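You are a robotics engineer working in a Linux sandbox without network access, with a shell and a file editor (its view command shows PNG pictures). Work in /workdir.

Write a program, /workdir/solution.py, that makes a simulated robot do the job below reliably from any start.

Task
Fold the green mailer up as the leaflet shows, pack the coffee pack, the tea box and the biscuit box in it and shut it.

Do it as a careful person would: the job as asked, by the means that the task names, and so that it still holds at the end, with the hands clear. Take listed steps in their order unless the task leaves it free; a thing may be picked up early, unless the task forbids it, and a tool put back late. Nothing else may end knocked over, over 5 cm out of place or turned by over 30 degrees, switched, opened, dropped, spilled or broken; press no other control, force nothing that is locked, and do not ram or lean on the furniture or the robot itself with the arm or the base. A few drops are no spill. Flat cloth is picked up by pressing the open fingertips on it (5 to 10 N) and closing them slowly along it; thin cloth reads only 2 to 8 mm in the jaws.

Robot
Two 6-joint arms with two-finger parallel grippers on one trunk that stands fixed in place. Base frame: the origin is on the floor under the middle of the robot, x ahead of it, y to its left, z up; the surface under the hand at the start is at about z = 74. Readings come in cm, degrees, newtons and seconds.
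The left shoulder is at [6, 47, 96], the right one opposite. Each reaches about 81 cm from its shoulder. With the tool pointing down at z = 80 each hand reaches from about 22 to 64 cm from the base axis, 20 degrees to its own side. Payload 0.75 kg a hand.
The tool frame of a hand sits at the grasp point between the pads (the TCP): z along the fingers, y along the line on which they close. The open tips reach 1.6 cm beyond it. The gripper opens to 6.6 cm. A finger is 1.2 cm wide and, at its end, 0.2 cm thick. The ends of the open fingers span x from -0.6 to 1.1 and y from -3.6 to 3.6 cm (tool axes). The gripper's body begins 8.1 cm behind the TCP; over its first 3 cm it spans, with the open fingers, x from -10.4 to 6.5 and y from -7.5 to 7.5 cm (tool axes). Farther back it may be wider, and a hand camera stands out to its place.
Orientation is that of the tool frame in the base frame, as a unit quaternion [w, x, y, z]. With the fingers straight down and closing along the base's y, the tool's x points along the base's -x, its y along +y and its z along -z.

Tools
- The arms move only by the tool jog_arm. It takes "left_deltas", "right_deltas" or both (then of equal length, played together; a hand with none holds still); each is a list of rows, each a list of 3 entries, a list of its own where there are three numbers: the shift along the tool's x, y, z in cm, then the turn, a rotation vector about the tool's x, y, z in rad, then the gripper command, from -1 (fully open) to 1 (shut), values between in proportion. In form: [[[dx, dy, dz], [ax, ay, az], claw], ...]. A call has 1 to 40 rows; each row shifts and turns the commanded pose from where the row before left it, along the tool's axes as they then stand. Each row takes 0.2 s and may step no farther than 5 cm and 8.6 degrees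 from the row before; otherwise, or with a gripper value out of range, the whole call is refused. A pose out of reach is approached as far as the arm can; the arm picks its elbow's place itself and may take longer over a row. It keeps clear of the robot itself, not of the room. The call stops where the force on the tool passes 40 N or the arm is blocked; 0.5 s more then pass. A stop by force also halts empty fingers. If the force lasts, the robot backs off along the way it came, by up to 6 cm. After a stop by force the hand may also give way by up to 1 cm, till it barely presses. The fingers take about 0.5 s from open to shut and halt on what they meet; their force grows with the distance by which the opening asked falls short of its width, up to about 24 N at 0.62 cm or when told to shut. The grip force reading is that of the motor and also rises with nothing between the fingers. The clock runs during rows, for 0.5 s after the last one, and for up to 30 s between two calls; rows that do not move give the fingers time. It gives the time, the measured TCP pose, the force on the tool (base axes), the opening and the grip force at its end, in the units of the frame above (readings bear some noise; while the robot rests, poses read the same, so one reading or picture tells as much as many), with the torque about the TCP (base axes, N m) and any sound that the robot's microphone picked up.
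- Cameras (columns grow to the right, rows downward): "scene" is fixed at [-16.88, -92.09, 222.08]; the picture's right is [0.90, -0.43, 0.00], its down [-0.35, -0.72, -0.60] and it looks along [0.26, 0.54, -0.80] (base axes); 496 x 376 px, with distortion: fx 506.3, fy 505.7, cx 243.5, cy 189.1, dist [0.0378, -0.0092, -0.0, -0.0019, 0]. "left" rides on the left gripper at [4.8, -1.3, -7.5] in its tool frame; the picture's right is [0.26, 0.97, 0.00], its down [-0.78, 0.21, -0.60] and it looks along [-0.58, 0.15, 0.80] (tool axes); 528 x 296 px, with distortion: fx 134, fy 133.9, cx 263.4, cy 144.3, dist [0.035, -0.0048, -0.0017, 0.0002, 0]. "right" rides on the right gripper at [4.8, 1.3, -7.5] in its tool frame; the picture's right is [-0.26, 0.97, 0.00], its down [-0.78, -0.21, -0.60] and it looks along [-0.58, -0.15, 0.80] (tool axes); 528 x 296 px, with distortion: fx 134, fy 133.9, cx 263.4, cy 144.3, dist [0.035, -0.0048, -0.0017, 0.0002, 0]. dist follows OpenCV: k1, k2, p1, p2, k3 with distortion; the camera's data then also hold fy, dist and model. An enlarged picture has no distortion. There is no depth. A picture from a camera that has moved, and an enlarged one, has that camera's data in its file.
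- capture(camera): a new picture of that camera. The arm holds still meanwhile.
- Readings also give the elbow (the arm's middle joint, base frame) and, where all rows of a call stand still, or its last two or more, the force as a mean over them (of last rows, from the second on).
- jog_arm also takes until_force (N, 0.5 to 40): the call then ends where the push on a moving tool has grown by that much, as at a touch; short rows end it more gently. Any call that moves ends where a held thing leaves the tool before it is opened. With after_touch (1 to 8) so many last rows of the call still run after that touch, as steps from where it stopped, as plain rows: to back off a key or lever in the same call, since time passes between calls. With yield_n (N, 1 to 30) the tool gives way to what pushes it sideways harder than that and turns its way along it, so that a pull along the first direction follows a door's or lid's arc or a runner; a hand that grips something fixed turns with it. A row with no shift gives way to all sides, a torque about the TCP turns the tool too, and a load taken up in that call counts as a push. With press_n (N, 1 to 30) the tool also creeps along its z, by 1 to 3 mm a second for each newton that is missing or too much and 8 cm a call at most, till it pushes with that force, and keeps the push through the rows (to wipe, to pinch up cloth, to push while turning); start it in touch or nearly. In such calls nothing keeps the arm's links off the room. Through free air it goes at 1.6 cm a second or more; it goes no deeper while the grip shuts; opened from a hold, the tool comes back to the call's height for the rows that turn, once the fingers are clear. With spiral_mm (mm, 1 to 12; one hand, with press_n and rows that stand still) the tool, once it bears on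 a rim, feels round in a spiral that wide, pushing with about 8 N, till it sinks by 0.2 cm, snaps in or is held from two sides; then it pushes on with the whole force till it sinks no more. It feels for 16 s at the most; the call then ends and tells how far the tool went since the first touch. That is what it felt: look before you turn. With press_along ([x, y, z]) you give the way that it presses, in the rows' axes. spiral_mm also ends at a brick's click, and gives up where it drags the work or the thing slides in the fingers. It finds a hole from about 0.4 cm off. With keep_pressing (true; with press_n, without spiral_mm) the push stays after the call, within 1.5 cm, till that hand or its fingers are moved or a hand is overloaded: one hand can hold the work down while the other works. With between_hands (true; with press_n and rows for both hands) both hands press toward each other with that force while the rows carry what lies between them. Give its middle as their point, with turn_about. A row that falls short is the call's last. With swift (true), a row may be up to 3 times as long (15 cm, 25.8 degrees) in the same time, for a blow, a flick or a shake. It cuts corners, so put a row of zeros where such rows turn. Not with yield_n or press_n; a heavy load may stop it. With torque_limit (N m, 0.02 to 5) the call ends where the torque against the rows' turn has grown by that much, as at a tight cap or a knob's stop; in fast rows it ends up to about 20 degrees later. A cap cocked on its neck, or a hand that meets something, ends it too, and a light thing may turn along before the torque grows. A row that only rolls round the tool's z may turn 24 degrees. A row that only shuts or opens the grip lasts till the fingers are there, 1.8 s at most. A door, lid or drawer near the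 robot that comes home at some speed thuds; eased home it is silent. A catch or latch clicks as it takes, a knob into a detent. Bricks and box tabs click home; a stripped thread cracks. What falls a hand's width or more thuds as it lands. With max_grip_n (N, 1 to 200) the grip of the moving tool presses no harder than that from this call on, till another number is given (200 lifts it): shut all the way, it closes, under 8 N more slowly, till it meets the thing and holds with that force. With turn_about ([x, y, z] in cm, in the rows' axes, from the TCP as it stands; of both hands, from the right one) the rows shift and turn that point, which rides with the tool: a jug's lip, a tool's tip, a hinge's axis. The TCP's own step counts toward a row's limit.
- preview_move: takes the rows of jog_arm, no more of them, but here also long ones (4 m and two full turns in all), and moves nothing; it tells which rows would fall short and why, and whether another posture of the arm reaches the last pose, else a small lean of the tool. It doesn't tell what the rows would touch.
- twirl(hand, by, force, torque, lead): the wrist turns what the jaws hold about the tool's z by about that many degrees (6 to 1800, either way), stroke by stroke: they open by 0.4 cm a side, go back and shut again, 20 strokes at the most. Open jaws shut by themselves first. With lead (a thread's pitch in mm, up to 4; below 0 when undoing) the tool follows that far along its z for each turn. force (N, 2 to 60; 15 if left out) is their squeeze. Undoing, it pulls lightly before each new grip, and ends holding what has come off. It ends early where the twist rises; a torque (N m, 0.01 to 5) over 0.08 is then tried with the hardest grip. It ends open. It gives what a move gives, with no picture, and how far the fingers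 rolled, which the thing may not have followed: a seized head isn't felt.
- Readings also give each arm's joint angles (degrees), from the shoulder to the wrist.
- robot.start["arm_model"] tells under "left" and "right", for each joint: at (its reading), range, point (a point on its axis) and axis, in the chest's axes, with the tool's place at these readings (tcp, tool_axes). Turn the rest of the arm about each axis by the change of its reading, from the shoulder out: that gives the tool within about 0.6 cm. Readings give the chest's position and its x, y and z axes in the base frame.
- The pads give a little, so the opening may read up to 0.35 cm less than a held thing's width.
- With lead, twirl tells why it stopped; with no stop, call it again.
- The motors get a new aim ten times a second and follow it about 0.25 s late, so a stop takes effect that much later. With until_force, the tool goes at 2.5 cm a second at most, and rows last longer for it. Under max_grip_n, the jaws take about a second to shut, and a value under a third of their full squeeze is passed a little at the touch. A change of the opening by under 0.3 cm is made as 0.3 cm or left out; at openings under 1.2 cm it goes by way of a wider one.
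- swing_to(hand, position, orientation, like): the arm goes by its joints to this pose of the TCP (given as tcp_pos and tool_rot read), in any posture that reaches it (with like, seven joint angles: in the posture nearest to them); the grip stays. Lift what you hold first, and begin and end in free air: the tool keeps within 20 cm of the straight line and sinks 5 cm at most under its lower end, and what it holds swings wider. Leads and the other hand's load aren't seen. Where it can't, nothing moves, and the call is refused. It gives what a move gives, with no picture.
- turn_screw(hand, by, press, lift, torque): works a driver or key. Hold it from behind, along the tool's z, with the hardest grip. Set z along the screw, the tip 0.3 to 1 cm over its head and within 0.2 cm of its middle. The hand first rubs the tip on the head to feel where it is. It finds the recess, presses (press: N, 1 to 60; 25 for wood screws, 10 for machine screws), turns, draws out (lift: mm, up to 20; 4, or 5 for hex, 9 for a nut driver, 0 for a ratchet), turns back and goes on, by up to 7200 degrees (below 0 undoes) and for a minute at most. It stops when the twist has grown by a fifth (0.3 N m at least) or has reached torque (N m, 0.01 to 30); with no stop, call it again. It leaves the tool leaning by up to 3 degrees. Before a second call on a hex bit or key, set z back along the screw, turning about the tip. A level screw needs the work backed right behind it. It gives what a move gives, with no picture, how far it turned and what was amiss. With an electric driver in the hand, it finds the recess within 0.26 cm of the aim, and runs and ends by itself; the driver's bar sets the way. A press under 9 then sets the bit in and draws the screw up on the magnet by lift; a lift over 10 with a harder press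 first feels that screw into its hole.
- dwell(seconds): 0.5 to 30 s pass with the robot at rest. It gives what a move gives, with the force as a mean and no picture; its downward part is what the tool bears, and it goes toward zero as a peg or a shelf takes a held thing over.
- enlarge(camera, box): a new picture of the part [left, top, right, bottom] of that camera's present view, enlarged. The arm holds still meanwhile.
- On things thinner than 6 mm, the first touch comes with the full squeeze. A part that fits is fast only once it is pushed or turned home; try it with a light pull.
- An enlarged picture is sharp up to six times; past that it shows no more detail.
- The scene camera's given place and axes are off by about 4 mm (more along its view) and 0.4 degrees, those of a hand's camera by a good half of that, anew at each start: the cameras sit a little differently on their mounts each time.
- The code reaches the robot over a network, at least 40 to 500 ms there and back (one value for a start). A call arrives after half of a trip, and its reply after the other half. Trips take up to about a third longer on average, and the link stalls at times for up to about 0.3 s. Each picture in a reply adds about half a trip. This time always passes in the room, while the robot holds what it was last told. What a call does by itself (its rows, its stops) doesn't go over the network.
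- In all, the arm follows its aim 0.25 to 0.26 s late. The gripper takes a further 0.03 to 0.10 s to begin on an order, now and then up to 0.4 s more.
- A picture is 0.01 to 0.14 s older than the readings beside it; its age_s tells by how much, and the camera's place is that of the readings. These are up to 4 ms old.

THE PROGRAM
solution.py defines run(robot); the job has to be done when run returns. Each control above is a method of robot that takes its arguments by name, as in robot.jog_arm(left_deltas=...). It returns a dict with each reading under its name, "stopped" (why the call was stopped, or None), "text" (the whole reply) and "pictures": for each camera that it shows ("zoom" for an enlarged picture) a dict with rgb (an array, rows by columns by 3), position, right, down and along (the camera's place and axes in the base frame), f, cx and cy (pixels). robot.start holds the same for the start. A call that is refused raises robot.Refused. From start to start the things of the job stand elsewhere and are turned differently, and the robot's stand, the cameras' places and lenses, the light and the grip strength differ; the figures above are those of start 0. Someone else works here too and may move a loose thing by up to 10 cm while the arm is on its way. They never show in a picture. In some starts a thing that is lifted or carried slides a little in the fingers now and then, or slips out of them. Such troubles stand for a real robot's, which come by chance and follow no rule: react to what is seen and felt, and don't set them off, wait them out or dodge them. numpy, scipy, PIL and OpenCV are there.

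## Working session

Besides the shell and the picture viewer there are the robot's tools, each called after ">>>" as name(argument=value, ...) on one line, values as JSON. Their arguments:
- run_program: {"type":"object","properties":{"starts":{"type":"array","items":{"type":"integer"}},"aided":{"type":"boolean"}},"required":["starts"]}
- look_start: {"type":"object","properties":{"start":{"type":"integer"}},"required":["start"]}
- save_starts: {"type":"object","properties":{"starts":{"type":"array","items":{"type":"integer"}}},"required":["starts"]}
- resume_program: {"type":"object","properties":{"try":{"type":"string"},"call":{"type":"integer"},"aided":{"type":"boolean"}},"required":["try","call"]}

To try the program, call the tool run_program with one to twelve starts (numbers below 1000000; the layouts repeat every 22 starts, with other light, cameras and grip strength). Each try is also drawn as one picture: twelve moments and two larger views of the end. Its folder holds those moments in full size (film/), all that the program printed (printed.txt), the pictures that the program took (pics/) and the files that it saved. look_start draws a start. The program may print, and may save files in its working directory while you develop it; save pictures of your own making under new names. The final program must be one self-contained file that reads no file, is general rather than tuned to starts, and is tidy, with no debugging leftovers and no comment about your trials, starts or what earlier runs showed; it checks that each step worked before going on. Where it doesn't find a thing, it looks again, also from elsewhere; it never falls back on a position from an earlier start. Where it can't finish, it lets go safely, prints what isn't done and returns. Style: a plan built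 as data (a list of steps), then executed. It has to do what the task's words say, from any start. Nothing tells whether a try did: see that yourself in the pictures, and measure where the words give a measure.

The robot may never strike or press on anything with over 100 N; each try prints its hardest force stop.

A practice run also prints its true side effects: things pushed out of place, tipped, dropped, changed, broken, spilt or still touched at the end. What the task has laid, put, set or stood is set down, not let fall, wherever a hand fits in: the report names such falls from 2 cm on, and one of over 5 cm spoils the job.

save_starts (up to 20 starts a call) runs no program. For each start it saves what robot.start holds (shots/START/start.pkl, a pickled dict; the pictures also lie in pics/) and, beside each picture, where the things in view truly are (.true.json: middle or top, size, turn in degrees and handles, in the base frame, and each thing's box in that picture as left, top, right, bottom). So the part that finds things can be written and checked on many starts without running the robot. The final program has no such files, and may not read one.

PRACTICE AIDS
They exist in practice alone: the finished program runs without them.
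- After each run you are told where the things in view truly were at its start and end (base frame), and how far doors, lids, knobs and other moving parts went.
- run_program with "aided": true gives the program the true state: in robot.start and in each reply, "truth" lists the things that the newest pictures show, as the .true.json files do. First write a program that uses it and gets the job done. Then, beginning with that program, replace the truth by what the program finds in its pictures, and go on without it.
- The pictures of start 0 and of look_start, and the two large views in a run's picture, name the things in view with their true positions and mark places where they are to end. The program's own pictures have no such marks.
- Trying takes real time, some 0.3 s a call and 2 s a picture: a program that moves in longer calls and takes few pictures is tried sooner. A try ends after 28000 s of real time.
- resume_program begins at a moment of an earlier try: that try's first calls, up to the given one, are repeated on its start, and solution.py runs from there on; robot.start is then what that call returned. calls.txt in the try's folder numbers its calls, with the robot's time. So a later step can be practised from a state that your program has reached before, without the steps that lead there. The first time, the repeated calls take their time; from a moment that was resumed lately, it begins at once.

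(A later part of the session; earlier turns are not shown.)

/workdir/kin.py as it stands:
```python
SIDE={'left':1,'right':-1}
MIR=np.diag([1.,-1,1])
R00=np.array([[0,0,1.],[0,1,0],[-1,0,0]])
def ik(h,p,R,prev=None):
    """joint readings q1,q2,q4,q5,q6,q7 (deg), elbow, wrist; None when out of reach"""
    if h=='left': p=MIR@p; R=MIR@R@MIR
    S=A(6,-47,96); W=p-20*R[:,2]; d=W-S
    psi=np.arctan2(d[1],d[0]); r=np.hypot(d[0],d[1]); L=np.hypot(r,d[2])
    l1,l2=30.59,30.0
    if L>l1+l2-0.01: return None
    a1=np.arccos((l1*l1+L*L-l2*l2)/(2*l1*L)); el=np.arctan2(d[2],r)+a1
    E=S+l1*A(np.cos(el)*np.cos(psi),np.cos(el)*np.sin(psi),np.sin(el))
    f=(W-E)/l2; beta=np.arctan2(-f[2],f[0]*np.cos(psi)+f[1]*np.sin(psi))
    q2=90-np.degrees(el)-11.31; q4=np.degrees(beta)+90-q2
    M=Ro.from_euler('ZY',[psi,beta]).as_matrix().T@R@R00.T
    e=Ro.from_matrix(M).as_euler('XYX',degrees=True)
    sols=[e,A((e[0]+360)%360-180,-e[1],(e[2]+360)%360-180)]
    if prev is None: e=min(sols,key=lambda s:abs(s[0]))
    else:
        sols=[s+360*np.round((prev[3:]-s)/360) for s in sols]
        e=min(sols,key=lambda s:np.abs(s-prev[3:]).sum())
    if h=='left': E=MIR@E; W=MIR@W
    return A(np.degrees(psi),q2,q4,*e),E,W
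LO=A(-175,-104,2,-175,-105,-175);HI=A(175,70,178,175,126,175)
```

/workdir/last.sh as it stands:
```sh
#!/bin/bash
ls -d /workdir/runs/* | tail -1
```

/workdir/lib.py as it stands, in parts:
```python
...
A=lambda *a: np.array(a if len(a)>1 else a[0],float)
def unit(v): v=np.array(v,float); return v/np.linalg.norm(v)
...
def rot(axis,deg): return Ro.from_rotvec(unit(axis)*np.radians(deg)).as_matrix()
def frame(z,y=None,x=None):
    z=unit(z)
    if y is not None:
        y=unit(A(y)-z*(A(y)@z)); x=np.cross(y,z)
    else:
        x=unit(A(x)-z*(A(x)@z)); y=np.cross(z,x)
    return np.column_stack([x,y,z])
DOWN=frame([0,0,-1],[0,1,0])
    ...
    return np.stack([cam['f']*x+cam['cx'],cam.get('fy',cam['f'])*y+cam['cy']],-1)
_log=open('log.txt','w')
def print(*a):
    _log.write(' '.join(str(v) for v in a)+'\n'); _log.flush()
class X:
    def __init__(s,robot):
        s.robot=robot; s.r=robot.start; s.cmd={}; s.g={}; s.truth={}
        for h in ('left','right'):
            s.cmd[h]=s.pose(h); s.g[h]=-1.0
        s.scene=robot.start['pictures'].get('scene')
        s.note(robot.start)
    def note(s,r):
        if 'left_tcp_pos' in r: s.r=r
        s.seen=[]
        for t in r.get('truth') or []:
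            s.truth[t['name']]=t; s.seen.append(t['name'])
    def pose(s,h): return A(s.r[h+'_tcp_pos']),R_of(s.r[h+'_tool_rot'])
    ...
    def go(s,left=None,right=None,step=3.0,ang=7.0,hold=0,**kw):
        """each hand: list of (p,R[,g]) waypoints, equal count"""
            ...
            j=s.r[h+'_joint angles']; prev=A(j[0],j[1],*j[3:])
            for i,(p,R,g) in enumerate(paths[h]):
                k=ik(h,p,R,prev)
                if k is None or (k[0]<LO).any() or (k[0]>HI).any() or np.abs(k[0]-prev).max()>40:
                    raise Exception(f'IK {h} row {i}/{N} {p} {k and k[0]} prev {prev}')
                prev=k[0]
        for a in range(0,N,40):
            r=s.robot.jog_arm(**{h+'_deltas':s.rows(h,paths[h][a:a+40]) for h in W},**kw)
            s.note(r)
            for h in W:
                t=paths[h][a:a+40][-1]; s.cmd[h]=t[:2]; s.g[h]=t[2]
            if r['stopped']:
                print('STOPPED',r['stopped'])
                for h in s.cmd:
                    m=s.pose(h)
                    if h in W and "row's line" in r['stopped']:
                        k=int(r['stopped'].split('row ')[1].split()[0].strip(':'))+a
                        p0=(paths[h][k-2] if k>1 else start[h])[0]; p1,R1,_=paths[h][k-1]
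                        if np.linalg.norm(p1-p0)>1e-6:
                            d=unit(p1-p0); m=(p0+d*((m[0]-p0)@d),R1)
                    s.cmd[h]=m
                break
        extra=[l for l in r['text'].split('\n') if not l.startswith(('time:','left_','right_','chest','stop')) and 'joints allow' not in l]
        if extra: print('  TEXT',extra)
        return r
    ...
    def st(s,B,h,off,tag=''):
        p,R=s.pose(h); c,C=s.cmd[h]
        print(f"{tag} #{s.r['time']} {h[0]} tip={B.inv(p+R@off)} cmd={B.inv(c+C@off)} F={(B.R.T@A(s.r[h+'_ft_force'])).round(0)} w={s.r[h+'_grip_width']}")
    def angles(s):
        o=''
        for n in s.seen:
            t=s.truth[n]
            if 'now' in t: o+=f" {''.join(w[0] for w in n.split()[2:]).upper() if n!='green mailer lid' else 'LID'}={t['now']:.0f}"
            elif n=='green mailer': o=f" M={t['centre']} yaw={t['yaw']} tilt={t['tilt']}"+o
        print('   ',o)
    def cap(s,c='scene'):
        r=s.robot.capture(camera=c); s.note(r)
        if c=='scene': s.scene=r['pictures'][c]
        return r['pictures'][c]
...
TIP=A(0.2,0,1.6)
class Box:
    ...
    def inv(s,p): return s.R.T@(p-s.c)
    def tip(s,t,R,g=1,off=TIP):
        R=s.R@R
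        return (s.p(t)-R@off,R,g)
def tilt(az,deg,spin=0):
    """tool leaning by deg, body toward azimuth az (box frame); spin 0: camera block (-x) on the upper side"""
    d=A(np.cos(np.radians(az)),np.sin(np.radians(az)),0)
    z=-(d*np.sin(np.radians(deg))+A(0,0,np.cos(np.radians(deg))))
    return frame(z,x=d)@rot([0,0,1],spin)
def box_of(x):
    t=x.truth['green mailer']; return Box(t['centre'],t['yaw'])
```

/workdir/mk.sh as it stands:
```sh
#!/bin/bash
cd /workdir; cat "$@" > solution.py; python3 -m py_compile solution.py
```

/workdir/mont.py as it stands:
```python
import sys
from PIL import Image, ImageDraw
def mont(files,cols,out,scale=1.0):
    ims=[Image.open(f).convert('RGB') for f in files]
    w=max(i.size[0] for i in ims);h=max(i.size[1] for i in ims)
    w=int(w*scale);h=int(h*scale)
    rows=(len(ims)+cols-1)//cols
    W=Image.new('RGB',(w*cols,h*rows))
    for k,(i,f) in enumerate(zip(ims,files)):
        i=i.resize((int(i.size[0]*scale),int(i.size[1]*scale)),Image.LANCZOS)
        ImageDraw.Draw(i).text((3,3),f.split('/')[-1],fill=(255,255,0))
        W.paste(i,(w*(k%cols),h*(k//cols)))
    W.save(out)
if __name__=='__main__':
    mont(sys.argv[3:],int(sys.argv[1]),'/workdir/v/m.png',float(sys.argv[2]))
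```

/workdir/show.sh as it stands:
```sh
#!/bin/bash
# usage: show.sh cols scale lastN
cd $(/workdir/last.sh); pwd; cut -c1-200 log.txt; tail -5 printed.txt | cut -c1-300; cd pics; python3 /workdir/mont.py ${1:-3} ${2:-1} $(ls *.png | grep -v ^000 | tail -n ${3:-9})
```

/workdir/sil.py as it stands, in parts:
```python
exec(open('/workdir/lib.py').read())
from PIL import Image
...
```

>>> run_program(starts=[5], aided=true)

```text
start 5: the program ran to its end; ended at 34 s after 29 calls; force stops 0; side effects: welcome is still touched; picture: runs/009_start5/film.png
truly, at the start (base frame, cm): green mailer middle [28.8, 5.4, 74.1], turned -80.0 degrees; coffee pack middle [33.4, 35.1, 75.6], turned -163.0 degrees; green mailer inside top [29.2, 5.5, 74.3], turned -80.0 degrees; tea box middle [45.6, 30.5, 75.5], turned -164.0 degrees; biscuit box middle [27.5, -37.1, 75.3], turned -123.0 degrees; green mailer right outer wall middle [31.1, -7.9, 74.1], turned to 0.0 degrees (shut 90.0, open 0.0); green mailer right back ear middle [40.0, -5.6, 74.1], turned to 0.0 degrees (shut 90.0, open 0.0); green mailer right wall top middle [31.7, -11.3, 74.1], turned to 0.0 degrees (shut 90.0, open 0.0); green mailer right inner wall middle [32.3, -14.7, 74.1], turned to 0.0 degrees (shut 90.0, open 0.0); green mailer right front ear middle [22.0, -8.7, 74.1], turned to -0.0 degrees (shut 90.0, open 0.0); green mailer back wall middle [38.0, 7.0, 74.1], turned to -0.0 degrees (shut 90.0, open 0.0); green mailer right lid wing middle [49.1, -2.8, 74.1], turned to 0.0 degrees (shut 90.0, open 0.0); green mailer front wall middle [19.7, 3.9, 74.1], turned to 0.0 degrees (shut 90.0, open 0.0); green mailer left back ear middle [35.7, 19.5, 74.1], turned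 to 0.0 degrees (shut 90.0, open 0.0); green mailer lid middle [47.0, 8.5, 74.1], turned to -0.0 degrees (shut 90.0, open 0.0); green mailer left inner wall middle [25.4, 25.5, 74.1], turned to 0.0 degrees (shut 90.0, open 0.0)
truly, at the end (base frame, cm): green mailer middle [29.0, 5.2, 74.1], turned -80.0 degrees; coffee pack middle [33.4, 35.1, 75.6], turned -163.0 degrees; green mailer inside top [29.4, 5.3, 74.3], turned -80.0 degrees; tea box middle [45.6, 30.5, 75.5], turned -164.0 degrees; biscuit box middle [27.5, -37.1, 75.3], turned -123.0 degrees; green mailer right wall top middle [31.9, -11.5, 74.2], turned to 0.2 degrees (shut 90.0, open 0.0); green mailer right inner wall middle [32.5, -14.9, 74.2], turned to 0.1 degrees (shut 90.0, open 0.0); green mailer right outer wall middle [31.3, -8.1, 74.1], turned to 0.0 degrees (shut 90.0, open 0.0); green mailer back wall middle [38.2, 6.8, 74.1], turned to 0.0 degrees (shut 90.0, open 0.0); green mailer front wall middle [19.9, 3.6, 74.2], turned to 0.0 degrees (shut 90.0, open 0.0); green mailer right front ear middle [22.1, -8.9, 74.2], turned to 0.0 degrees (shut 90.0, open 0.0); green mailer right back ear middle [40.2, -5.8, 74.2], turned to 0.0 degrees (shut 90.0, open 0.0); green mailer left outer wall middle [26.7, 18.5, 74.1], turned to 0.0 degrees (shut 90.0, open 0.0); green mailer left back ear middle [35.9, 19.3, 74.2], turned to 0.0 degrees (shut 90.0, open 0.0); green mailer left front ear middle [17.8, 16.2, 74.2], turned to 0.0 degrees (shut 90.0, open 0.0); green mailer left wall top middle [26.1, 22.0, 74.2], turned to -0.0 degrees (shut 90.0, open 0.0)
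truly, parts that move: green mailer right outer wall turns from 90 (shut) to 0 (open) degrees: 0 at the start, 0 to 1.1 on the way, 0 at the end; green mailer right back ear turns from 90 (shut) to 0 (open) degrees: 0 at the start, 0 to 0 on the way, 0 at the end; green mailer right wall top turns from 90 (shut) to 0 (open) degrees: 0 at the start, 0 to 6.1 on the way, 0.2 at the end; green mailer right inner wall turns from 90 (shut) to 0 (open) degrees: 0 at the start, 0 to 6.7 on the way, 0.1 at the end; green mailer right front ear turns from 90 (shut) to 0 (open) degrees: -0 at the start, -0 to -0 on the way, 0 at the end; green mailer back wall turns from 90 (shut) to 0 (open) degrees: -0 at the start, -0 to -0 on the way, 0 at the end; green mailer right lid wing turns from 90 (shut) to 0 (open) degrees: 0 at the start, 0 to 0 on the way, 0 at the end; green mailer front wall turns from 90 (shut) to 0 (open) degrees: 0 at the start, 0 to 0 on the way, 0 at the end
```

```bash
/workdir/show.sh 3 0.8 9
```

```text
/workdir/runs/009_start5
     M=[28.8, 5.4, 74.1] yaw=-80.0 tilt=0 RIW=0 RWT=0 ROW=0 RBE=0 RFE=-0 LIW=0 LWT=0 RLW=0 LOW=0 LBE=0 LFE=-0
STOPPED stopped in row 10 (right hand): the force on the tool changed by as much as was asked; the commanded pose now lies on the row's line, as far along as the tool got
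 #9.9 r tip=[  0.21 -25.22   0.44] cmd=[  0.   -25.5    0.47] F=[ 1. -0.  6.] w=6.54
 #11.3 l tip=[ 0.37 -0.71  0.31] cmd=[ 0.   0.  -1.3] F=[-4.  7. 18.] w=0.0
 #13.2 r tip=[ -0.2  -24.52   0.5 ] cmd=[ -0.   -24.5    0.54] F=[-4. -2.  1.] w=6.61
 #14.8 r tip=[  0.03 -23.99   0.61] cmd=[  0.   -23.5    0.54] F=[-5. -8.  4.] w=6.61
 #16.3 r tip=[  0.28 -23.94   0.51] cmd=[ -0.   -22.8    0.54] F=[ -6. -18.   4.] w=6.61
     M=[29.0, 5.2, 74.1] yaw=-80.0 tilt=0 RIW=0 RWT=-0 ROW=0 BW=0 FW=0 RFE=0 RBE=0 LOW=0 LBE=0 LFE=0 LWT=-0
 #17.9 r tip=[  0.21 -23.94   0.53] cmd=[ -0.   -22.8    1.64] F=[  2. -10.  -5.] w=6.61
     M=[29.0, 5.2, 74.1] yaw=-80.0 tilt=0 RIW=0 RWT=-0 ROW=0 BW=0 FW=0 RFE=0 RBE=0 LOW=0 LBE=0 LFE=0 LWT=-0
 #19.0 r tip=[  0.19 -23.94   0.88] cmd=[ -0.   -22.8    2.04] F=[  2. -10.  -5.] w=6.61
     M=[29.0, 5.2, 74.1] yaw=-80.0 tilt=0 RIW=0 RWT=0 ROW=1 BW=0 FW=0 RFE=0 RBE=0 LOW=0 LBE=0 LFE=0 LWT=-0
 #20.4 r tip=[  0.2  -23.85   1.27] cmd=[  0.   -22.7    2.44] F=[  2. -11.  -4.] w=6.61
     M=[29.0, 5.2, 74.1] yaw=-80.0 tilt=0 RIW=3 RWT=3 ROW=0 BW=0 FW=0 RFE=0 LOW=0 RBE=0 LBE=0 LFE=0 LWT=-0
 #21.7 r tip=[  0.14 -23.81   1.58] cmd=[ -0.   -22.6    2.84] F=[  1. -11.  -4.] w=6.61
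     M=[29.0, 5.2, 74.1] yaw=-80.0 tilt=0 RIW=5 RWT=4 BW=0 ROW=0 FW=0 RFE=0 LOW=0 RBE=0 LBE=0 LFE=0 LWT=-0
 #23.1 r tip=[  0.16 -23.76   2.  ] cmd=[  0.   -22.5    3.24] F=[  1. -11.  -2.] w=6.61
     M=[29.0, 5.2, 74.1] yaw=-80.0 tilt=0 RIW=7 RWT=6 BW=0 ROW=-0 FW=0 RFE=0 LOW=0 RBE=0 LBE=0 LFE=0 LWT=-0
 #25.5 r tip=[  0.47 -23.1    2.04] cmd=[  0.   -23.5    1.44] F=[1. 1. 2.] w=6.61
     M=[29.0, 5.2, 74.1] yaw=-80.0 tilt=0 RIW=0 RWT=0 ROW=0 BW=0 FW=0 RFE=0 RBE=0 LOW=0 LBE=0 LFE=0 LWT=-0
 #27.0 r tip=[  0.33 -23.14   1.2 ] cmd=[  0.   -23.5    0.64] F=[0. 0. 2.] w=6.61
     M=[29.0, 5.2, 74.1] yaw=-80.0 tilt=0 RIW=0 RWT=0 ROW=0 BW=0 FW=0 RFE=0 RBE=0 LOW=0 LBE=0 LFE=0 LWT=-0
 #28.9 r tip=[  0.01 -21.28   1.09] cmd=[ -0.   -21.5    0.64] F=[-6. -2.  3.] w=6.61
     M=[29.0, 5.2, 74.1] yaw=-80.0 tilt=0 RIW=0 RWT=0 ROW=0 BW=0 FW=0 RFE=0 RBE=0 LOW=0 LBE=0 LFE=0 LWT=-0
 #30.9 r tip=[ -0.43 -20.68   1.21] cmd=[  0.   -20.5    1.94] F=[-2. -1. -3.] w=6.61
     M=[29.0, 5.2, 74.1] yaw=-80.0 tilt=0 RWT=0 RIW=0 ROW=0 BW=0 FW=0 RFE=0 RBE=0 LOW=0 LBE=0 LFE=0 LWT=-0
 #33.4 r tip=[ -0.38 -19.28   3.28] cmd=[  0.   -19.     4.44] F=[-1. -0. -3.] w=6.61
     M=[29.0, 5.2, 74.1] yaw=-80.0 tilt=0 RWT=0 RIW=0 ROW=0 BW=0 FW=0 RFE=0 RBE=0 LOW=0 LBE=0 LFE=0 LWT=-0
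```

View /workdir/v/m.png

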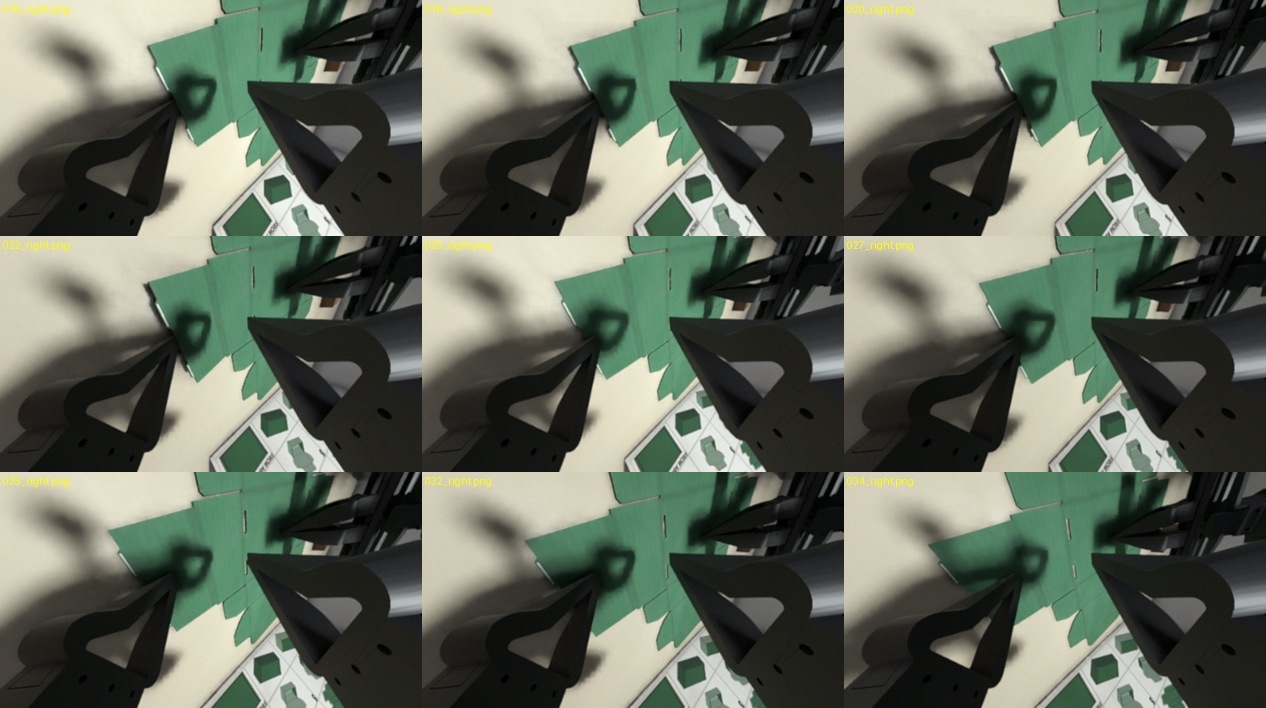

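```bash
cd /workdir; cat > e.py <<'EOF'
def run(robot):
    x=X(robot)
    x.go(left=([25,42,108],DOWN),right=([35,-30,100],DOWN,1))
    x.cap(); x.angles()
    B=box_of(x)
    RL=tilt(90,25)
    HL=B.tip([0,2,-1.3],RL)
    RR=tilt(-90,35,90); O=A(0.2,-3.4,1.6)
    T=lambda v,z,R=RR:B.tip([0,v,z],R,-1,O)
    x.go(right=[T(-25.5,10),T(-25.5,2)],left=[B.tip([0,2,15],RL),B.tip([0,2,3],RL)],hold=3)
    r=x.go(right=T(-25.5,-2),step=0.3,until_force=4); x.st(B,'right',O)
    zc=B.inv(x.pose('right')[0]+x.pose('right')[1]@O)[2]
    x.go(left=HL,hold=2); x.st(B,'left',TIP)
    x.go(right=T(-22.8,zc+0.1),step=0.25,hold=1); x.st(B,'right',O)
    x.go(right=T(-22.8,zc+1.2),step=0.25,hold=1); x.st(B,'right',O)
    for a in (15,30,45,60,75,90,105,120):
        r=5.8
        x.go(right=T(-17.3-r*np.cos(np.radians(a)),zc+0.9+r*np.sin(np.radians(a)),tilt(-90,35+max(0,a-30)*0.4,90)),step=0.4,hold=1); x.st(B,'right',O)
        x.cap('right'); x.angles()
    x.go(right=T(-26,12,tilt(-90,60,90)),step=2,hold=1)
    x.cap('right'); x.angles()
    robot.dwell(seconds=5)
    x.cap('right'); x.angles()
    robot.dwell(seconds=20)
    x.cap('right'); x.angles()
EOF
./mk.sh lib.py kin.py e.py
```

```text
(no output)
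```

>>> run_program(starts=[5], aided=true)

```text
start 5: the program ran to its end; ended at 59 s after 29 calls; force stops 0; side effects: welcome is still touched; picture: runs/010_start5/film.png
truly, at the start (base frame, cm): green mailer middle [28.8, 5.4, 74.1], turned -80.0 degrees; coffee pack middle [33.4, 35.1, 75.6], turned -163.0 degrees; green mailer inside top [29.2, 5.5, 74.3], turned -80.0 degrees; tea box middle [45.6, 30.5, 75.5], turned -164.0 degrees; biscuit box middle [27.5, -37.1, 75.3], turned -123.0 degrees; green mailer right outer wall middle [31.1, -7.9, 74.1], turned to 0.0 degrees (shut 90.0, open 0.0); green mailer right back ear middle [40.0, -5.6, 74.1], turned to 0.0 degrees (shut 90.0, open 0.0); green mailer right wall top middle [31.7, -11.3, 74.1], turned to 0.0 degrees (shut 90.0, open 0.0); green mailer right inner wall middle [32.3, -14.7, 74.1], turned to 0.0 degrees (shut 90.0, open 0.0); green mailer right front ear middle [22.0, -8.7, 74.1], turned to -0.0 degrees (shut 90.0, open 0.0); green mailer back wall middle [38.0, 7.0, 74.1], turned to -0.0 degrees (shut 90.0, open 0.0); green mailer right lid wing middle [49.1, -2.8, 74.1], turned to 0.0 degrees (shut 90.0, open 0.0); green mailer front wall middle [19.7, 3.9, 74.1], turned to 0.0 degrees (shut 90.0, open 0.0); green mailer left back ear middle [35.7, 19.5, 74.1], turned to 0.0 degrees (shut 90.0, open 0.0); green mailer lid middle [47.0, 8.5, 74.1], turned to -0.0 degrees (shut 90.0, open 0.0); green mailer left inner wall middle [25.4, 25.5, 74.1], turned to 0.0 degrees (shut 90.0, open 0.0)
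truly, at the end (base frame, cm): green mailer middle [29.3, 5.0, 74.1], turned -80.0 degrees; coffee pack middle [33.4, 35.1, 75.6], turned -163.0 degrees; green mailer inside top [29.6, 5.1, 74.3], turned -80.0 degrees; tea box middle [45.6, 30.5, 75.5], turned -164.0 degrees; biscuit box middle [27.5, -37.1, 75.3], turned -123.0 degrees; green mailer back wall middle [38.4, 6.7, 74.1], turned to 0.0 degrees (shut 90.0, open 0.0); green mailer front wall middle [20.1, 3.4, 74.2], turned to 0.1 degrees (shut 90.0, open 0.0); green mailer left outer wall middle [26.9, 18.3, 74.2], turned to 0.2 degrees (shut 90.0, open 0.0); green mailer left back ear middle [36.0, 19.2, 74.2], turned to 0.0 degrees (shut 90.0, open 0.0); green mailer left front ear middle [18.0, 15.9, 74.2], turned to 0.0 degrees (shut 90.0, open 0.0); green mailer right inner wall middle [32.8, -14.9, 75.2], turned to 20.9 degrees (shut 90.0, open 0.0); green mailer left wall top middle [26.2, 21.7, 74.2], turned to -0.0 degrees (shut 90.0, open 0.0); green mailer right outer wall middle [31.6, -8.3, 74.2], turned to 0.1 degrees (shut 90.0, open 0.0); green mailer right wall top middle [32.3, -11.7, 74.2], turned to -1.0 degrees (shut 90.0, open 0.0); green mailer right back ear middle [40.5, -5.9, 74.2], turned to 0.0 degrees (shut 90.0, open 0.0); green mailer right front ear middle [22.5, -9.1, 74.2], turned to 0.0 degrees (shut 90.0, open 0.0)
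truly, parts that move: green mailer right outer wall turns from 90 (shut) to 0 (open) degrees: 0 at the start, -0.1 to 0.1 on the way, 0.1 at the end; green mailer right back ear turns from 90 (shut) to 0 (open) degrees: 0 at the start, 0 to 0 on the way, 0 at the end; green mailer right wall top turns from 90 (shut) to 0 (open) degrees: 0 at the start, -1 to 11.5 on the way, -1 at the end; green mailer right inner wall turns from 90 (shut) to 0 (open) degrees: 0 at the start, 0 to 36.9 on the way, 20.9 at the end; green mailer right front ear turns from 90 (shut) to 0 (open) degrees: -0 at the start, -0 to -0 on the way, 0 at the end; green mailer back wall turns from 90 (shut) to 0 (open) degrees: -0 at the start, -0 to -0 on the way, 0 at the end; green mailer right lid wing turns from 90 (shut) to 0 (open) degrees: 0 at the start, 0 to 0 on the way, 0 at the end; green mailer front wall turns from 90 (shut) to 0 (open) degrees: 0 at the start, 0 to 0.1 on the way, 0.1 at the end
```

```bash
/workdir/show.sh 3 0.8 11
```

```text
/workdir/runs/010_start5
     M=[28.8, 5.4, 74.1] yaw=-80.0 tilt=0 RIW=0 RWT=0 ROW=0 RBE=0 RFE=-0 LIW=0 LWT=0 RLW=0 LOW=0 LBE=0 LFE=-0
STOPPED stopped in row 10 (right hand): the force on the tool changed by as much as was asked; the commanded pose now lies on the row's line, as far along as the tool got
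 #9.8 r tip=[  0.27 -25.26   0.45] cmd=[  0.   -25.5    0.47] F=[1. 2. 3.] w=6.5
 #11.2 l tip=[0.26 1.33 0.36] cmd=[ 0.   2.  -1.3] F=[-5. 11. 21.] w=0.0
 #14.2 r tip=[  0.13 -23.96   0.66] cmd=[ -0.   -22.8    0.55] F=[-11. -20.  10.] w=6.61
 #16.1 r tip=[  0.12 -23.97   0.67] cmd=[ -0.   -22.8    1.65] F=[  0. -10.  -3.] w=6.61
 #17.7 r tip=[  0.11 -23.83   1.9 ] cmd=[  0.   -22.9    2.85] F=[ 2. -7. -4.] w=6.61
     M=[29.1, 5.1, 74.1] yaw=-80.0 tilt=0 RIW=6 RWT=5 ROW=0 BW=0 FW=0 LOW=0 RFE=0 RBE=0 LBE=0 LFE=0 LWT=-0
 #19.4 r tip=[  0.07 -23.34   3.24] cmd=[  0.   -22.32   4.25] F=[-0. -9. -2.] w=6.61
     M=[29.1, 5.1, 74.1] yaw=-80.0 tilt=0 RIW=12 RWT=12 ROW=-0 BW=0 FW=0 LOW=0 RFE=0 LBE=0 RBE=0 LFE=0 LWT=-0
 #21.1 r tip=[  0.31 -21.9    5.31] cmd=[ -0.   -21.4    5.45] F=[ 2. -6.  5.] w=6.61
     M=[29.2, 5.2, 74.1] yaw=-80.0 tilt=0 RIW=37 RWT=10 BW=0 FW=0 ROW=-0 LOW=0 RFE=0 LBE=0 LFE=0 RBE=0 LWT=-0
 #22.9 r tip=[  0.33 -20.05   6.66] cmd=[ -0.   -20.2    6.37] F=[ 2.  2. -0.] w=6.61
     M=[29.2, 5.1, 74.1] yaw=-80.0 tilt=0 RIW=21 BW=0 RWT=-1 FW=0 ROW=0 LOW=0 RFE=0 LBE=0 LFE=0 RBE=0 LWT=-0
 #24.9 r tip=[  0.34 -18.55   7.55] cmd=[ -0.   -18.8    6.95] F=[-1.  0.  2.] w=6.61
     M=[29.2, 5.1, 74.1] yaw=-80.0 tilt=0 BW=0 RIW=21 FW=0 RWT=-1 ROW=0 LOW=0 LBE=0 RFE=0 LFE=0 LWT=-0 RBE=0
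 #26.5 r tip=[  0.46 -17.04   7.8 ] cmd=[ -0.   -17.3    7.15] F=[1. 1. 2.] w=6.61
     M=[29.2, 5.1, 74.1] yaw=-80.0 tilt=0 BW=0 FW=0 RIW=21 RWT=-1 ROW=0 LOW=0 RFE=0 LBE=0 LFE=0 LWT=-0 RBE=0
 #28.0 r tip=[  0.25 -15.81   7.47] cmd=[ -0.   -15.8    6.95] F=[-2. -1.  2.] w=6.61
     M=[29.2, 5.1, 74.1] yaw=-80.0 tilt=0 BW=0 FW=0 ROW=0 RWT=-1 RIW=21 LOW=0 RFE=0 LBE=0 LFE=0 LWT=-0 RBE=0
 #29.6 r tip=[  0.03 -14.5    6.72] cmd=[  0.   -14.4    6.37] F=[-5. -2.  3.] w=6.61
     M=[29.2, 5.1, 74.1] yaw=-80.0 tilt=0 BW=0 ROW=0 FW=0 RWT=-1 RIW=21 LOW=0 RFE=0 LBE=0 LFE=0 RBE=0 LWT=-0
     M=[29.2, 5.1, 74.1] yaw=-80.0 tilt=0 BW=0 FW=0 LOW=0 LBE=0 RIW=21 LFE=0 LWT=-0 ROW=0 RWT=-1 RBE=0 RFE=0
     M=[29.2, 5.1, 74.1] yaw=-80.0 tilt=0 BW=0 FW=0 LOW=0 LBE=0 RIW=21 LFE=0 LWT=-0 ROW=0 RWT=-1 RBE=0 RFE=0
     M=[29.3, 5.0, 74.1] yaw=-80.0 tilt=0 BW=0 FW=0 LOW=0 LBE=0 LFE=0 RIW=21 LWT=-0 ROW=0 RWT=-1 RBE=0 RFE=0
```

View /workdir/v/m.png

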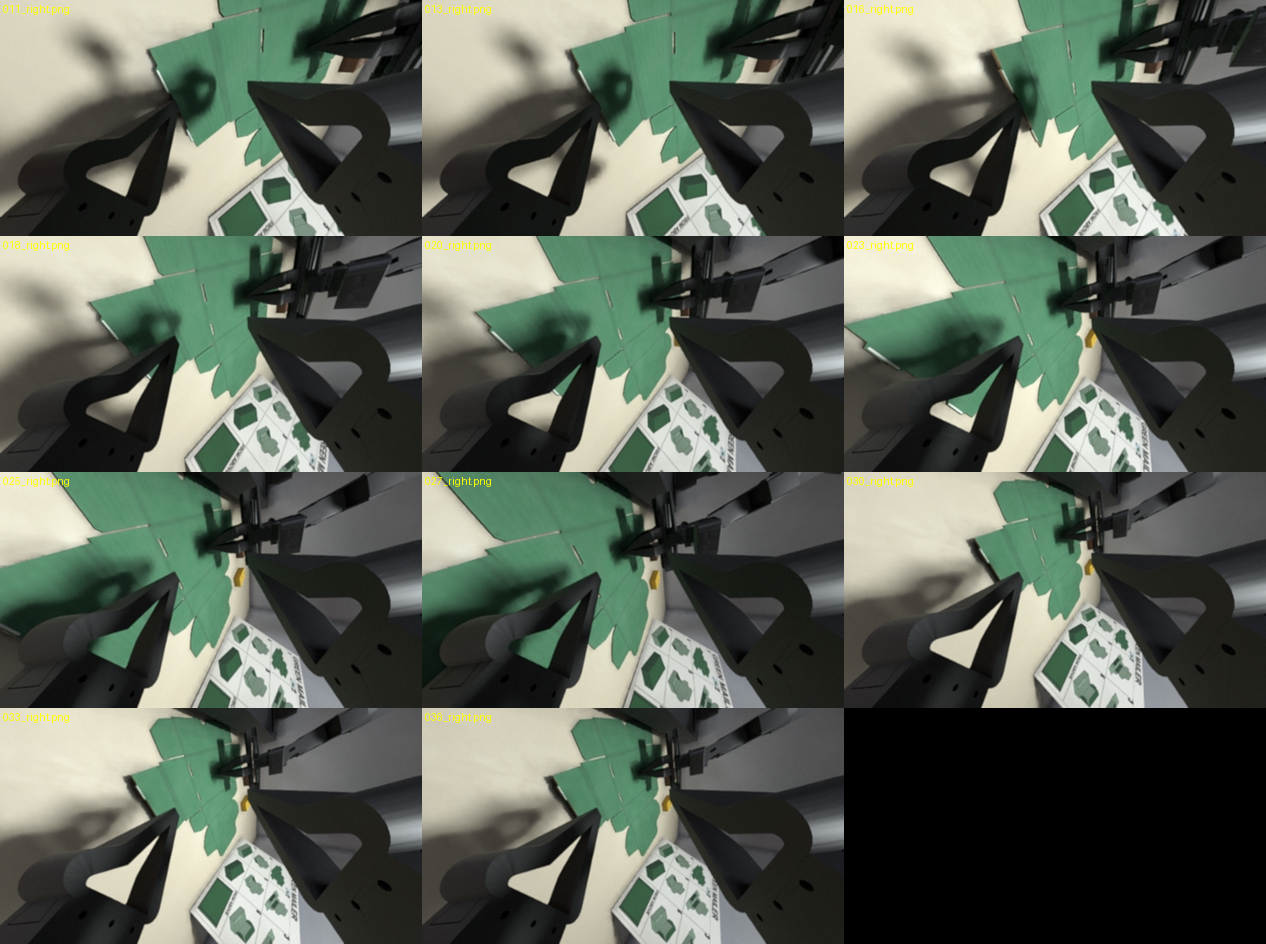

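```bash
cd /workdir; cat > model.py <<'EOF'
def _half(pts): return pts+[(u,-v) for u,v in pts[::-1]]
def _panels():
    P={}
    P['floor']=(None,None,None,_half([(-6.15,10.3),(6.15,10.3)]))
    notch=[(-12.45+1.07*np.cos(a),1.07*np.sin(a)) for a in np.radians([15,45,70,90])]
    P['FW']=('floor',(-6.15,0),(0,1),_half(notch+[(-12.45,10.02),(-6.15,10.02)]))
    P['BW']=('floor',(6.15,0),(0,-1),_half([(6.15,10.02),(12.45,10.02)]))
    P['LID']=('BW',(12.45,0),(0,-1),_half([(12.45,9.25),(24.42,9.25)]))
    arc=[(27.75+2.3*np.sin(a),6.45+2.3*np.cos(a)) for a in np.radians([0,22,45,68,90])]
    P['TF']=('LID',(24.42,0),(0,-1),_half([(24.42,8.75)]+arc))
    ear=[(6.45,10.02),(6.47,15.33),(6.87,15.7),(10.65,15.7),(11.95,13.2),(12.13,10.02)]
    wing=[(12.65,9.25),(12.82,10.08),(13.25,10.92),(14.02,11.92),(14.8,12.58),(16.12,13.58),(17.7,14.55),(21.87,14.55),(23.72,9.25)]
    for n,s in (('L',1),('R',-1)):
        m=lambda pts,f=1:[(f*u,s*v) for u,v in pts]
        P[n+'FE']=('FW',(0,s*10.0),(s,0),m(ear,-1))
        P[n+'BE']=('BW',(0,s*10.0),(s,0),m(ear))
        P[n+'LW']=('LID',(0,s*9.18),(s,0),m(wing))
        P[n+'OW']=('floor',(0,s*10.32),(s,0),m([(-6.28,10.3),(-6.28,16.65),(6.28,16.65),(6.28,10.3)]))
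        P[n+'WT']=(n+'OW',(0,s*16.62),(s,0),m([(-5.85,16.65),(-5.83,17.32),(5.83,17.32),(5.85,16.65)]))
        P[n+'IW']=(n+'WT',(0,s*17.32),(s,0),m([(-5.83,17.32),(-5.58,23.42),(5.58,23.42),(5.83,17.32)]))
    return P
PANELS=_panels()
def panel_frames(ang):
    """name -> (R,t): flat coordinates (u,v,w; w=0.15 is mid-thickness) to box frame"""
    T={}
    for n,(par,piv,ax,poly) in PANELS.items():
        if par is None: T[n]=(np.eye(3),np.zeros(3)); continue
        R=rot([*ax,0],ang.get(n,0.0)); c=A(*piv,0.15); Rp,tp=T[par]
        T[n]=(Rp@R,Rp@(c-R@c)+tp)
    return T
EOF
cat > viz.py <<'EOF'
exec(open('/workdir/lib.py').read().replace("_log=open('log.txt','w')","import sys;_log=sys.stdout")+open('/workdir/kin.py').read()+open('/workdir/model.py').read())
from scipy.spatial import ConvexHull,cKDTree
from PIL import Image
import itertools
def boxpts(x,y,z): return np.array(list(itertools.product(x,y,z)),float)
def hand_parts(h,g):
    w=3.3*(1-g)/2; P={}
    for s in (1,-1):
        f=np.vstack([boxpts((-0.4,0.8),(w,w+0.2),(1.6,)),boxpts((-2.3,1.6),(w+0.1,w+2.55),(-3.5,)),boxpts((-2.9,2.6),(w+0.1,w+2.6),(-5,)),boxpts((-2,2),(w+.1,w+2.3),(-8.1,))])
        f[:,1]*=s; P['fing+' if s>0 else 'fing-']=f
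    P['rail']=np.vstack([boxpts((-1.8,1.8),(-7.5,7.5),(-8.1,-10.3)),boxpts((-3.6,3.3),(-3,3),(-8.6,-10.3))])
    c=-1.3*SIDE[h]
    P['cam']=boxpts((3,6.5),(c-1.2,c+1.2),(-7.3,-9.7))
    P['body']=boxpts((-3.6,2.2),(-2.5,2.5),(-10.3,-13.5))
    P['d405']=np.vstack([boxpts((-10.4,),(-2.2,2.2),(-8.4,)),boxpts((-11.4,),(-2.2,2.2),(-10.6,)),boxpts((-6.5,),(-2.2,2.2),(-10.3,-13)),boxpts((-3.6,),(-1.5,1.5),(-11.5,-13.2))])
    P['wrist']=boxpts((-2.6,2.6),(-2.6,2.6),(-13.5,-22))
    return P
def surf(pts,d=0.4):
    H=ConvexHull(pts); o=[]
    for t in H.simplices:
        a,b,c=pts[t]; n=int(max(np.linalg.norm(a-b),np.linalg.norm(a-c),np.linalg.norm(b-c))/d)+1
        i,j=np.meshgrid(range(n+1),range(n+1)); m=i+j<=n
        o.append(a+np.outer(i[m]/n,b-a)+np.outer(j[m]/n,c-a))
    o=np.vstack(o); _,k=np.unique(np.round(o/(d*0.6)),axis=0,return_index=True); return o[k]
_c={}
def hand_cloud(h,p,R,g):
    key=(h,round(g,2))
    if key not in _c: _c[key]={n:surf(v,0.25 if n.startswith('f') else 0.45) for n,v in hand_parts(h,g).items()}
    C={n:p+v@R.T for n,v in _c[key].items()}
    k=ik(h,p,R)
    if k is not None:
        q,E,W=k; d=unit(W-E); F=frame(d,x=[0,0,1])
        if 'fa' not in _c: _c['fa']=surf(np.vstack([boxpts((-3,3),(-3.2,3.2),(-11,2)),boxpts((-1.8,1.8),(-1.8,1.8),(-30,))]),0.8)
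        C['forearm']=W+_c['fa']@F.T
    return C,k
_pp={}
def panel_cloud(B,ang):
    T=panel_frames(ang); C={}
    for n,(par,piv,ax,poly) in PANELS.items():
        if n not in _pp:
            po=np.array(poly,np.float32); lo=po.min(0); hi=po.max(0)
            g=[(u,v,0.15) for u in np.linspace(lo[0],hi[0],int((hi[0]-lo[0])/.25)+2) for v in np.linspace(lo[1],hi[1],int((hi[1]-lo[1])/.25)+2) if cv2.pointPolygonTest(po,(float(u),float(v)),True)>-0.02]
            _pp[n]=np.array(g)
        R,t=T[n]; C[n]=(_pp[n]@R.T+t)@B.R.T+B.c
    return C
def check(B,ang,left=None,right=None,lim=1.5,tag='',out=True):
    PC=panel_cloud(B,ang); trees={n:cKDTree(v) for n,v in PC.items()}
    H={}; msg=[]
    for h,t in (('left',left),('right',right)):
        if t is None: continue
        C,k=hand_cloud(h,*t); H[h]=C
        msg.append(f"{h[0]}:q={k[0].round(0) if k else 'UNREACH'}")
        for n,c in C.items():
            if c[:,2].min()-74<lim and not n.startswith('f'): msg.append(f"{h[0]}.{n}-table {c[:,2].min()-74:.1f}")
            d=np.linalg.norm(np.maximum(0,np.stack([c[:,0]-17.2,c[:,2]-84.2],1)),axis=1).min()
            if d<lim: msg.append(f"{h[0]}.{n}-PLATE {d:.1f}")
            d=((62+ (c[:,2]-74)*0.68-c[:,0])*0.83).min()
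            if d<lim+1: msg.append(f"{h[0]}.{n}-LEAFLET {d:.1f}")
            for m,tr in trees.items():
                d=tr.query(c,distance_upper_bound=lim+0.2)[0].min()-0.15
                if d<lim: msg.append(f"{h[0]}.{n}-{m} {d:.1f}")
    if len(H)==2:
        best=(99,)
        for n,c in H['left'].items():
            tr=cKDTree(c)
            for m,e in H['right'].items():
                d=tr.query(e[::2],distance_upper_bound=12)[0].min()
                if d<best[0]: best=(round(d,1),n,m)
        msg.append(f"HH {best}")
    if out: print(tag,'; '.join(msg))
    return PC,H
def draw(B,ang,left=None,right=None,views=((-90,0),(0,0),(180,90)),S=9,cen=None,size=(520,400),tag=''):
    PC,H=check(B,ang,left,right,out=False)
    pts=[];col=[]
    rs=np.random.RandomState(1)
    for n,c in PC.items(): pts.append(c); col.append(np.tile(A(40,140,70)+rs.uniform(-35,60,3),(len(c),1)))
    for h,C in H.items():
        for n,c in C.items(): pts.append(c); col.append(np.tile((A(200,70,70) if h=='right' else A(70,90,210))+rs.uniform(-45,45),(len(c),1)))
    pl=np.array([(17,y,z) for y in np.arange(-40,40,.5) for z in np.arange(79,84.1,.5)]); pts.append(pl); col.append(np.tile(A(90,90,90),(len(pl),1)))
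    pts=np.vstack(pts);col=np.vstack(col).clip(0,255); ims=[]
    cen=B.p(0,0,9) if cen is None else cen
    for az,el in views:
        d=A(np.cos(np.radians(az))*np.cos(np.radians(el)),np.sin(np.radians(az))*np.cos(np.radians(el)),np.sin(np.radians(el)))
        r=A(-np.sin(np.radians(az)),np.cos(np.radians(az)),0); u=np.cross(d,r)
        q=pts-cen; x=(q@r*S+size[0]/2).astype(int); y=(size[1]/2-q@u*S).astype(int); z=q@d; o=np.argsort(z)
        im=np.full((size[1],size[0],3),255,np.uint8); dep=np.full(im.shape[:2],-99.)
        for dx in range(3):
            for dy in range(3):
                xx=x[o]+dx-1;yy=y[o]+dy-1;m=(xx>=0)&(xx<size[0])&(yy>=0)&(yy<size[1])
                zz=z[o][m]; k=zz>dep[yy[m],xx[m]]
                im[yy[m][k],xx[m][k]]=col[o][m][k]; dep[yy[m][k],xx[m][k]]=zz[k]
        cv2.putText(im,f'{tag} az{az} el{el}',(3,12),0,0.4,(0,0,0)); ims.append(im)
    return np.hstack(ims)
def save(ims): Image.fromarray(np.vstack(ims)).save('/workdir/v/a.png')
EOF
python3 - <<'EOF'
s=open('/workdir/lib.py').read()
s=s.replace("            s.note(r)\n            for h in W:\n                t=paths","            s.note(r)\n            for h in W:\n                t=paths")
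s=s.replace("        extra=[l for l in r['text']","        s.rec.append(({k:v for k,v in r.items() if k not in('pictures','text','truth')},dict(s.cmd),list(W))); pickle.dump(s.rec,open('rec.pkl','wb'))\n        extra=[l for l in r['text']")
s=s.replace("s.truth={}\n","s.truth={}; s.rec=[]\n",1)
open('/workdir/lib.py','w').write(s)
EOF
cat > e.py <<'EOF'
def run(robot):
    x=X(robot)
    x.go(left=([25,42,108],DOWN),right=([25,-42,108],DOWN,1))
    x.cap(); x.angles()
    B=box_of(x)
    rs=np.random.RandomState(0)
    # free moves with pictures for calibration
    S=[]
    for h,sg in (('right',-1),('left',1)):
        n=0
        while n<22:
            R=tilt(sg*rs.uniform(70,150),rs.uniform(0,50),0)@rot([0,0,1],rs.uniform(-130,130))
            p=A(rs.uniform(30,50),sg*rs.uniform(-3,22),rs.uniform(82,95))
            k=ik(h,p,R)
            if k is None or k[0][4]<25 or abs(k[0][5])>160 or k[0][2]<25: continue
            try: x.go(**{h:(p,R,-1)},hold=2)
            except Exception as e: print(e); continue
            c=x.cap(h); S.append((h,c,{k:v for k,v in x.r.items() if k not in('pictures','text','truth')})); n+=1
        x.go(**{h:([30,sg*30,100],DOWN,1)}); x.go(**{h:([25,sg*42,108],DOWN,1)})
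    pickle.dump((S,x.truth),open('cal.pkl','wb'))
    # drag with both hands
    RL=tilt(110,25);RR=tilt(-110,25)
    x.go(left=[B.tip([0,13,12],RL),B.tip([0,13,2],RL)],right=[B.tip([0,-13,12],RR),B.tip([0,-13,2],RR)])
    for z in (0,-0.5,-0.9):
        x.go(left=B.tip([0,13,z],RL),right=B.tip([0,-13,z],RR),hold=2); x.st(B,'left',TIP); x.st(B,'right',TIP)
    for f in (0.25,0.5,0.75,1):
        C=Box(A(28.8,5.4)*(1-f)+A(30,0)*f,-80-10*f)
        x.go(left=C.tip([0,13,z],RL),right=C.tip([0,-13,z],RR),step=0.5,hold=1); x.st(C,'left',TIP); x.st(C,'right',TIP)
    x.go(left=C.tip([0,13,4],RL),right=C.tip([0,-13,4],RR),step=1,hold=1)
    x.cap(); x.angles()
EOF
./mk.sh lib.py kin.py e.py
```

```text
(no output)
```

>>> run_program(starts=[5], aided=true)

```text
start 5: the program crashed; ended at 176 s after 94 calls; force stops 0; side effects: none; picture: runs/011_start5/film.png
truly, at the start (base frame, cm): green mailer middle [28.8, 5.4, 74.1], turned -80.0 degrees; coffee pack middle [33.4, 35.1, 75.6], turned -163.0 degrees; green mailer inside top [29.2, 5.5, 74.3], turned -80.0 degrees; tea box middle [45.6, 30.5, 75.5], turned -164.0 degrees; biscuit box middle [27.5, -37.1, 75.3], turned -123.0 degrees; green mailer right outer wall middle [31.1, -7.9, 74.1], turned to 0.0 degrees (shut 90.0, open 0.0); green mailer right back ear middle [40.0, -5.6, 74.1], turned to 0.0 degrees (shut 90.0, open 0.0); green mailer right wall top middle [31.7, -11.3, 74.1], turned to 0.0 degrees (shut 90.0, open 0.0); green mailer right inner wall middle [32.3, -14.7, 74.1], turned to 0.0 degrees (shut 90.0, open 0.0); green mailer right front ear middle [22.0, -8.7, 74.1], turned to -0.0 degrees (shut 90.0, open 0.0); green mailer back wall middle [38.0, 7.0, 74.1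], turned to -0.0 degrees (shut 90.0, open 0.0); green mailer right lid wing middle [49.1, -2.8, 74.1], turned to 0.0 degrees (shut 90.0, open 0.0); green mailer front wall middle [19.7, 3.9, 74.1], turned to 0.0 degrees (shut 90.0, open 0.0); green mailer left back ear middle [35.7, 19.5, 74.1], turned to 0.0 degrees (shut 90.0, open 0.0); green mailer lid middle [47.0, 8.5, 74.1], turned to -0.0 degrees (shut 90.0, open 0.0); green mailer left inner wall middle [25.4, 25.5, 74.1], turned to 0.0 degrees (shut 90.0, open 0.0)
truly, at the end (base frame, cm): green mailer middle [28.8, 5.4, 74.1], turned -80.0 degrees; coffee pack middle [33.4, 35.1, 75.6], turned -163.0 degrees; green mailer inside top [29.2, 5.5, 74.3], turned -80.0 degrees; tea box middle [45.6, 30.5, 75.5], turned -164.0 degrees; biscuit box middle [27.5, -37.1, 75.3], turned -123.0 degrees; green mailer left inner wall middle [25.4, 25.5, 74.1], turned to 0.0 degrees (shut 90.0, open 0.0); green mailer left wall top middle [26.0, 22.2, 74.1], turned to 0.0 degrees (shut 90.0, open 0.0); green mailer left outer wall middle [26.5, 18.7, 74.1], turned to 0.0 degrees (shut 90.0, open 0.0); green mailer left back ear middle [35.7, 19.5, 74.1], turned to 0.0 degrees (shut 90.0, open 0.0); green mailer left front ear middle [17.6, 16.4, 74.1], turned to -0.0 degrees (shut 90.0, open 0.0); green mailer right inner wall middle [32.3, -14.7, 74.1], turned to 0.0 degrees (shut 90.0, open 0.0); green mailer left lid wing middle [45.2, 19.9, 74.1], turned to 0.0 degrees (shut 90.0, open 0.0)
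truly, parts that move: green mailer right outer wall turns from 90 (shut) to 0 (open) degrees: 0 at the start, 0 to 0 on the way, 0 at the end; green mailer right back ear turns from 90 (shut) to 0 (open) degrees: 0 at the start, 0 to 0 on the way, 0 at the end; green mailer right wall top turns from 90 (shut) to 0 (open) degrees: 0 at the start, 0 to 0 on the way, 0 at the end; green mailer right inner wall turns from 90 (shut) to 0 (open) degrees: 0 at the start, 0 to 0 on the way, 0 at the end; green mailer right front ear turns from 90 (shut) to 0 (open) degrees: -0 at the start, -0 to -0 on the way, -0 at the end; green mailer back wall turns from 90 (shut) to 0 (open) degrees: -0 at the start, -0 to -0 on the way, -0 at the end; green mailer right lid wing turns from 90 (shut) to 0 (open) degrees: 0 at the start, 0 to 0 on the way, 0 at the end; green mailer front wall turns from 90 (shut) to 0 (open) degrees: 0 at the start, 0 to 0 on the way, 0 at the end
Traceback (most recent call last):
  File "solution.py", line 184, in run
    x.go(left=[B.tip([0,13,12],RL),B.tip([0,13,2],RL)],right=[B.tip([0,-13,12],RR),B.tip([0,-13,2],RR)])
    ~~~~^^^^^^^^^^^^^^^^^^^^^^^^^^^^^^^^^^^^^^^^^^^^^^^^^^^^^^^^^^^^^^^^^^^^^^^^^^^^^^^^^^^^^^^^^^^^^^^^
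  File "solution.py", line 73, in go
    raise Exception(f'IK {h} row {i}/{N} {p} {k and k[0]} prev {prev}')
Exception: IK left row 17/18 [26.3  18.63 77.53] [  52.64   16.49  139.48  104.24    3.2  -110.93] prev [ 52.64  11.17 139.3   33.46   5.63 -40.  ]
```

```bash
/workdir/show.sh 4 0.7 17
```

```text
/workdir/runs/011_start5
     M=[28.8, 5.4, 74.1] yaw=-80.0 tilt=0 LIW=0 LWT=0 LOW=0 LBE=0 LFE=-0 RIW=0 LLW=0
IK right row 15/26 [ 44.71 -12.54  94.52] [ 37.52  15.53  98.34  18.9   35.49 179.29] prev [ 37.98  15.57  98.18  18.99  36.3  172.85]
IK left row 13/26 [37.32 18.37 88.32] [ 42.62  16.55 103.07  -0.5   54.47 175.69] prev [ 41.69  16.49 102.25  -0.29  54.81 167.71]
IK left row 14/28 [40.13 13.36 91.46] [ 44.4   23.68  85.17   0.5   65.44 181.52] prev [ 43.53  23.22  85.55   0.56  65.06 173.86]
    x.go(left=[B.tip([0,13,12],RL),B.tip([0,13,2],RL)],right=[B.tip([0,-13,12],RR),B.tip([0,-13,2],RR)])
    ~~~~^^^^^^^^^^^^^^^^^^^^^^^^^^^^^^^^^^^^^^^^^^^^^^^^^^^^^^^^^^^^^^^^^^^^^^^^^^^^^^^^^^^^^^^^^^^^^^^^
  File "solution.py", line 73, in go
    raise Exception(f'IK {h} row {i}/{N} {p} {k and k[0]} prev {prev}')
Exception: IK left row 17/18 [26.3  18.63 77.53] [  52.64   16.49  139.48  104.24    3.2  -110.93] prev [ 52.64  11.17 139.3   33.46   5.63 -40.  ]
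```

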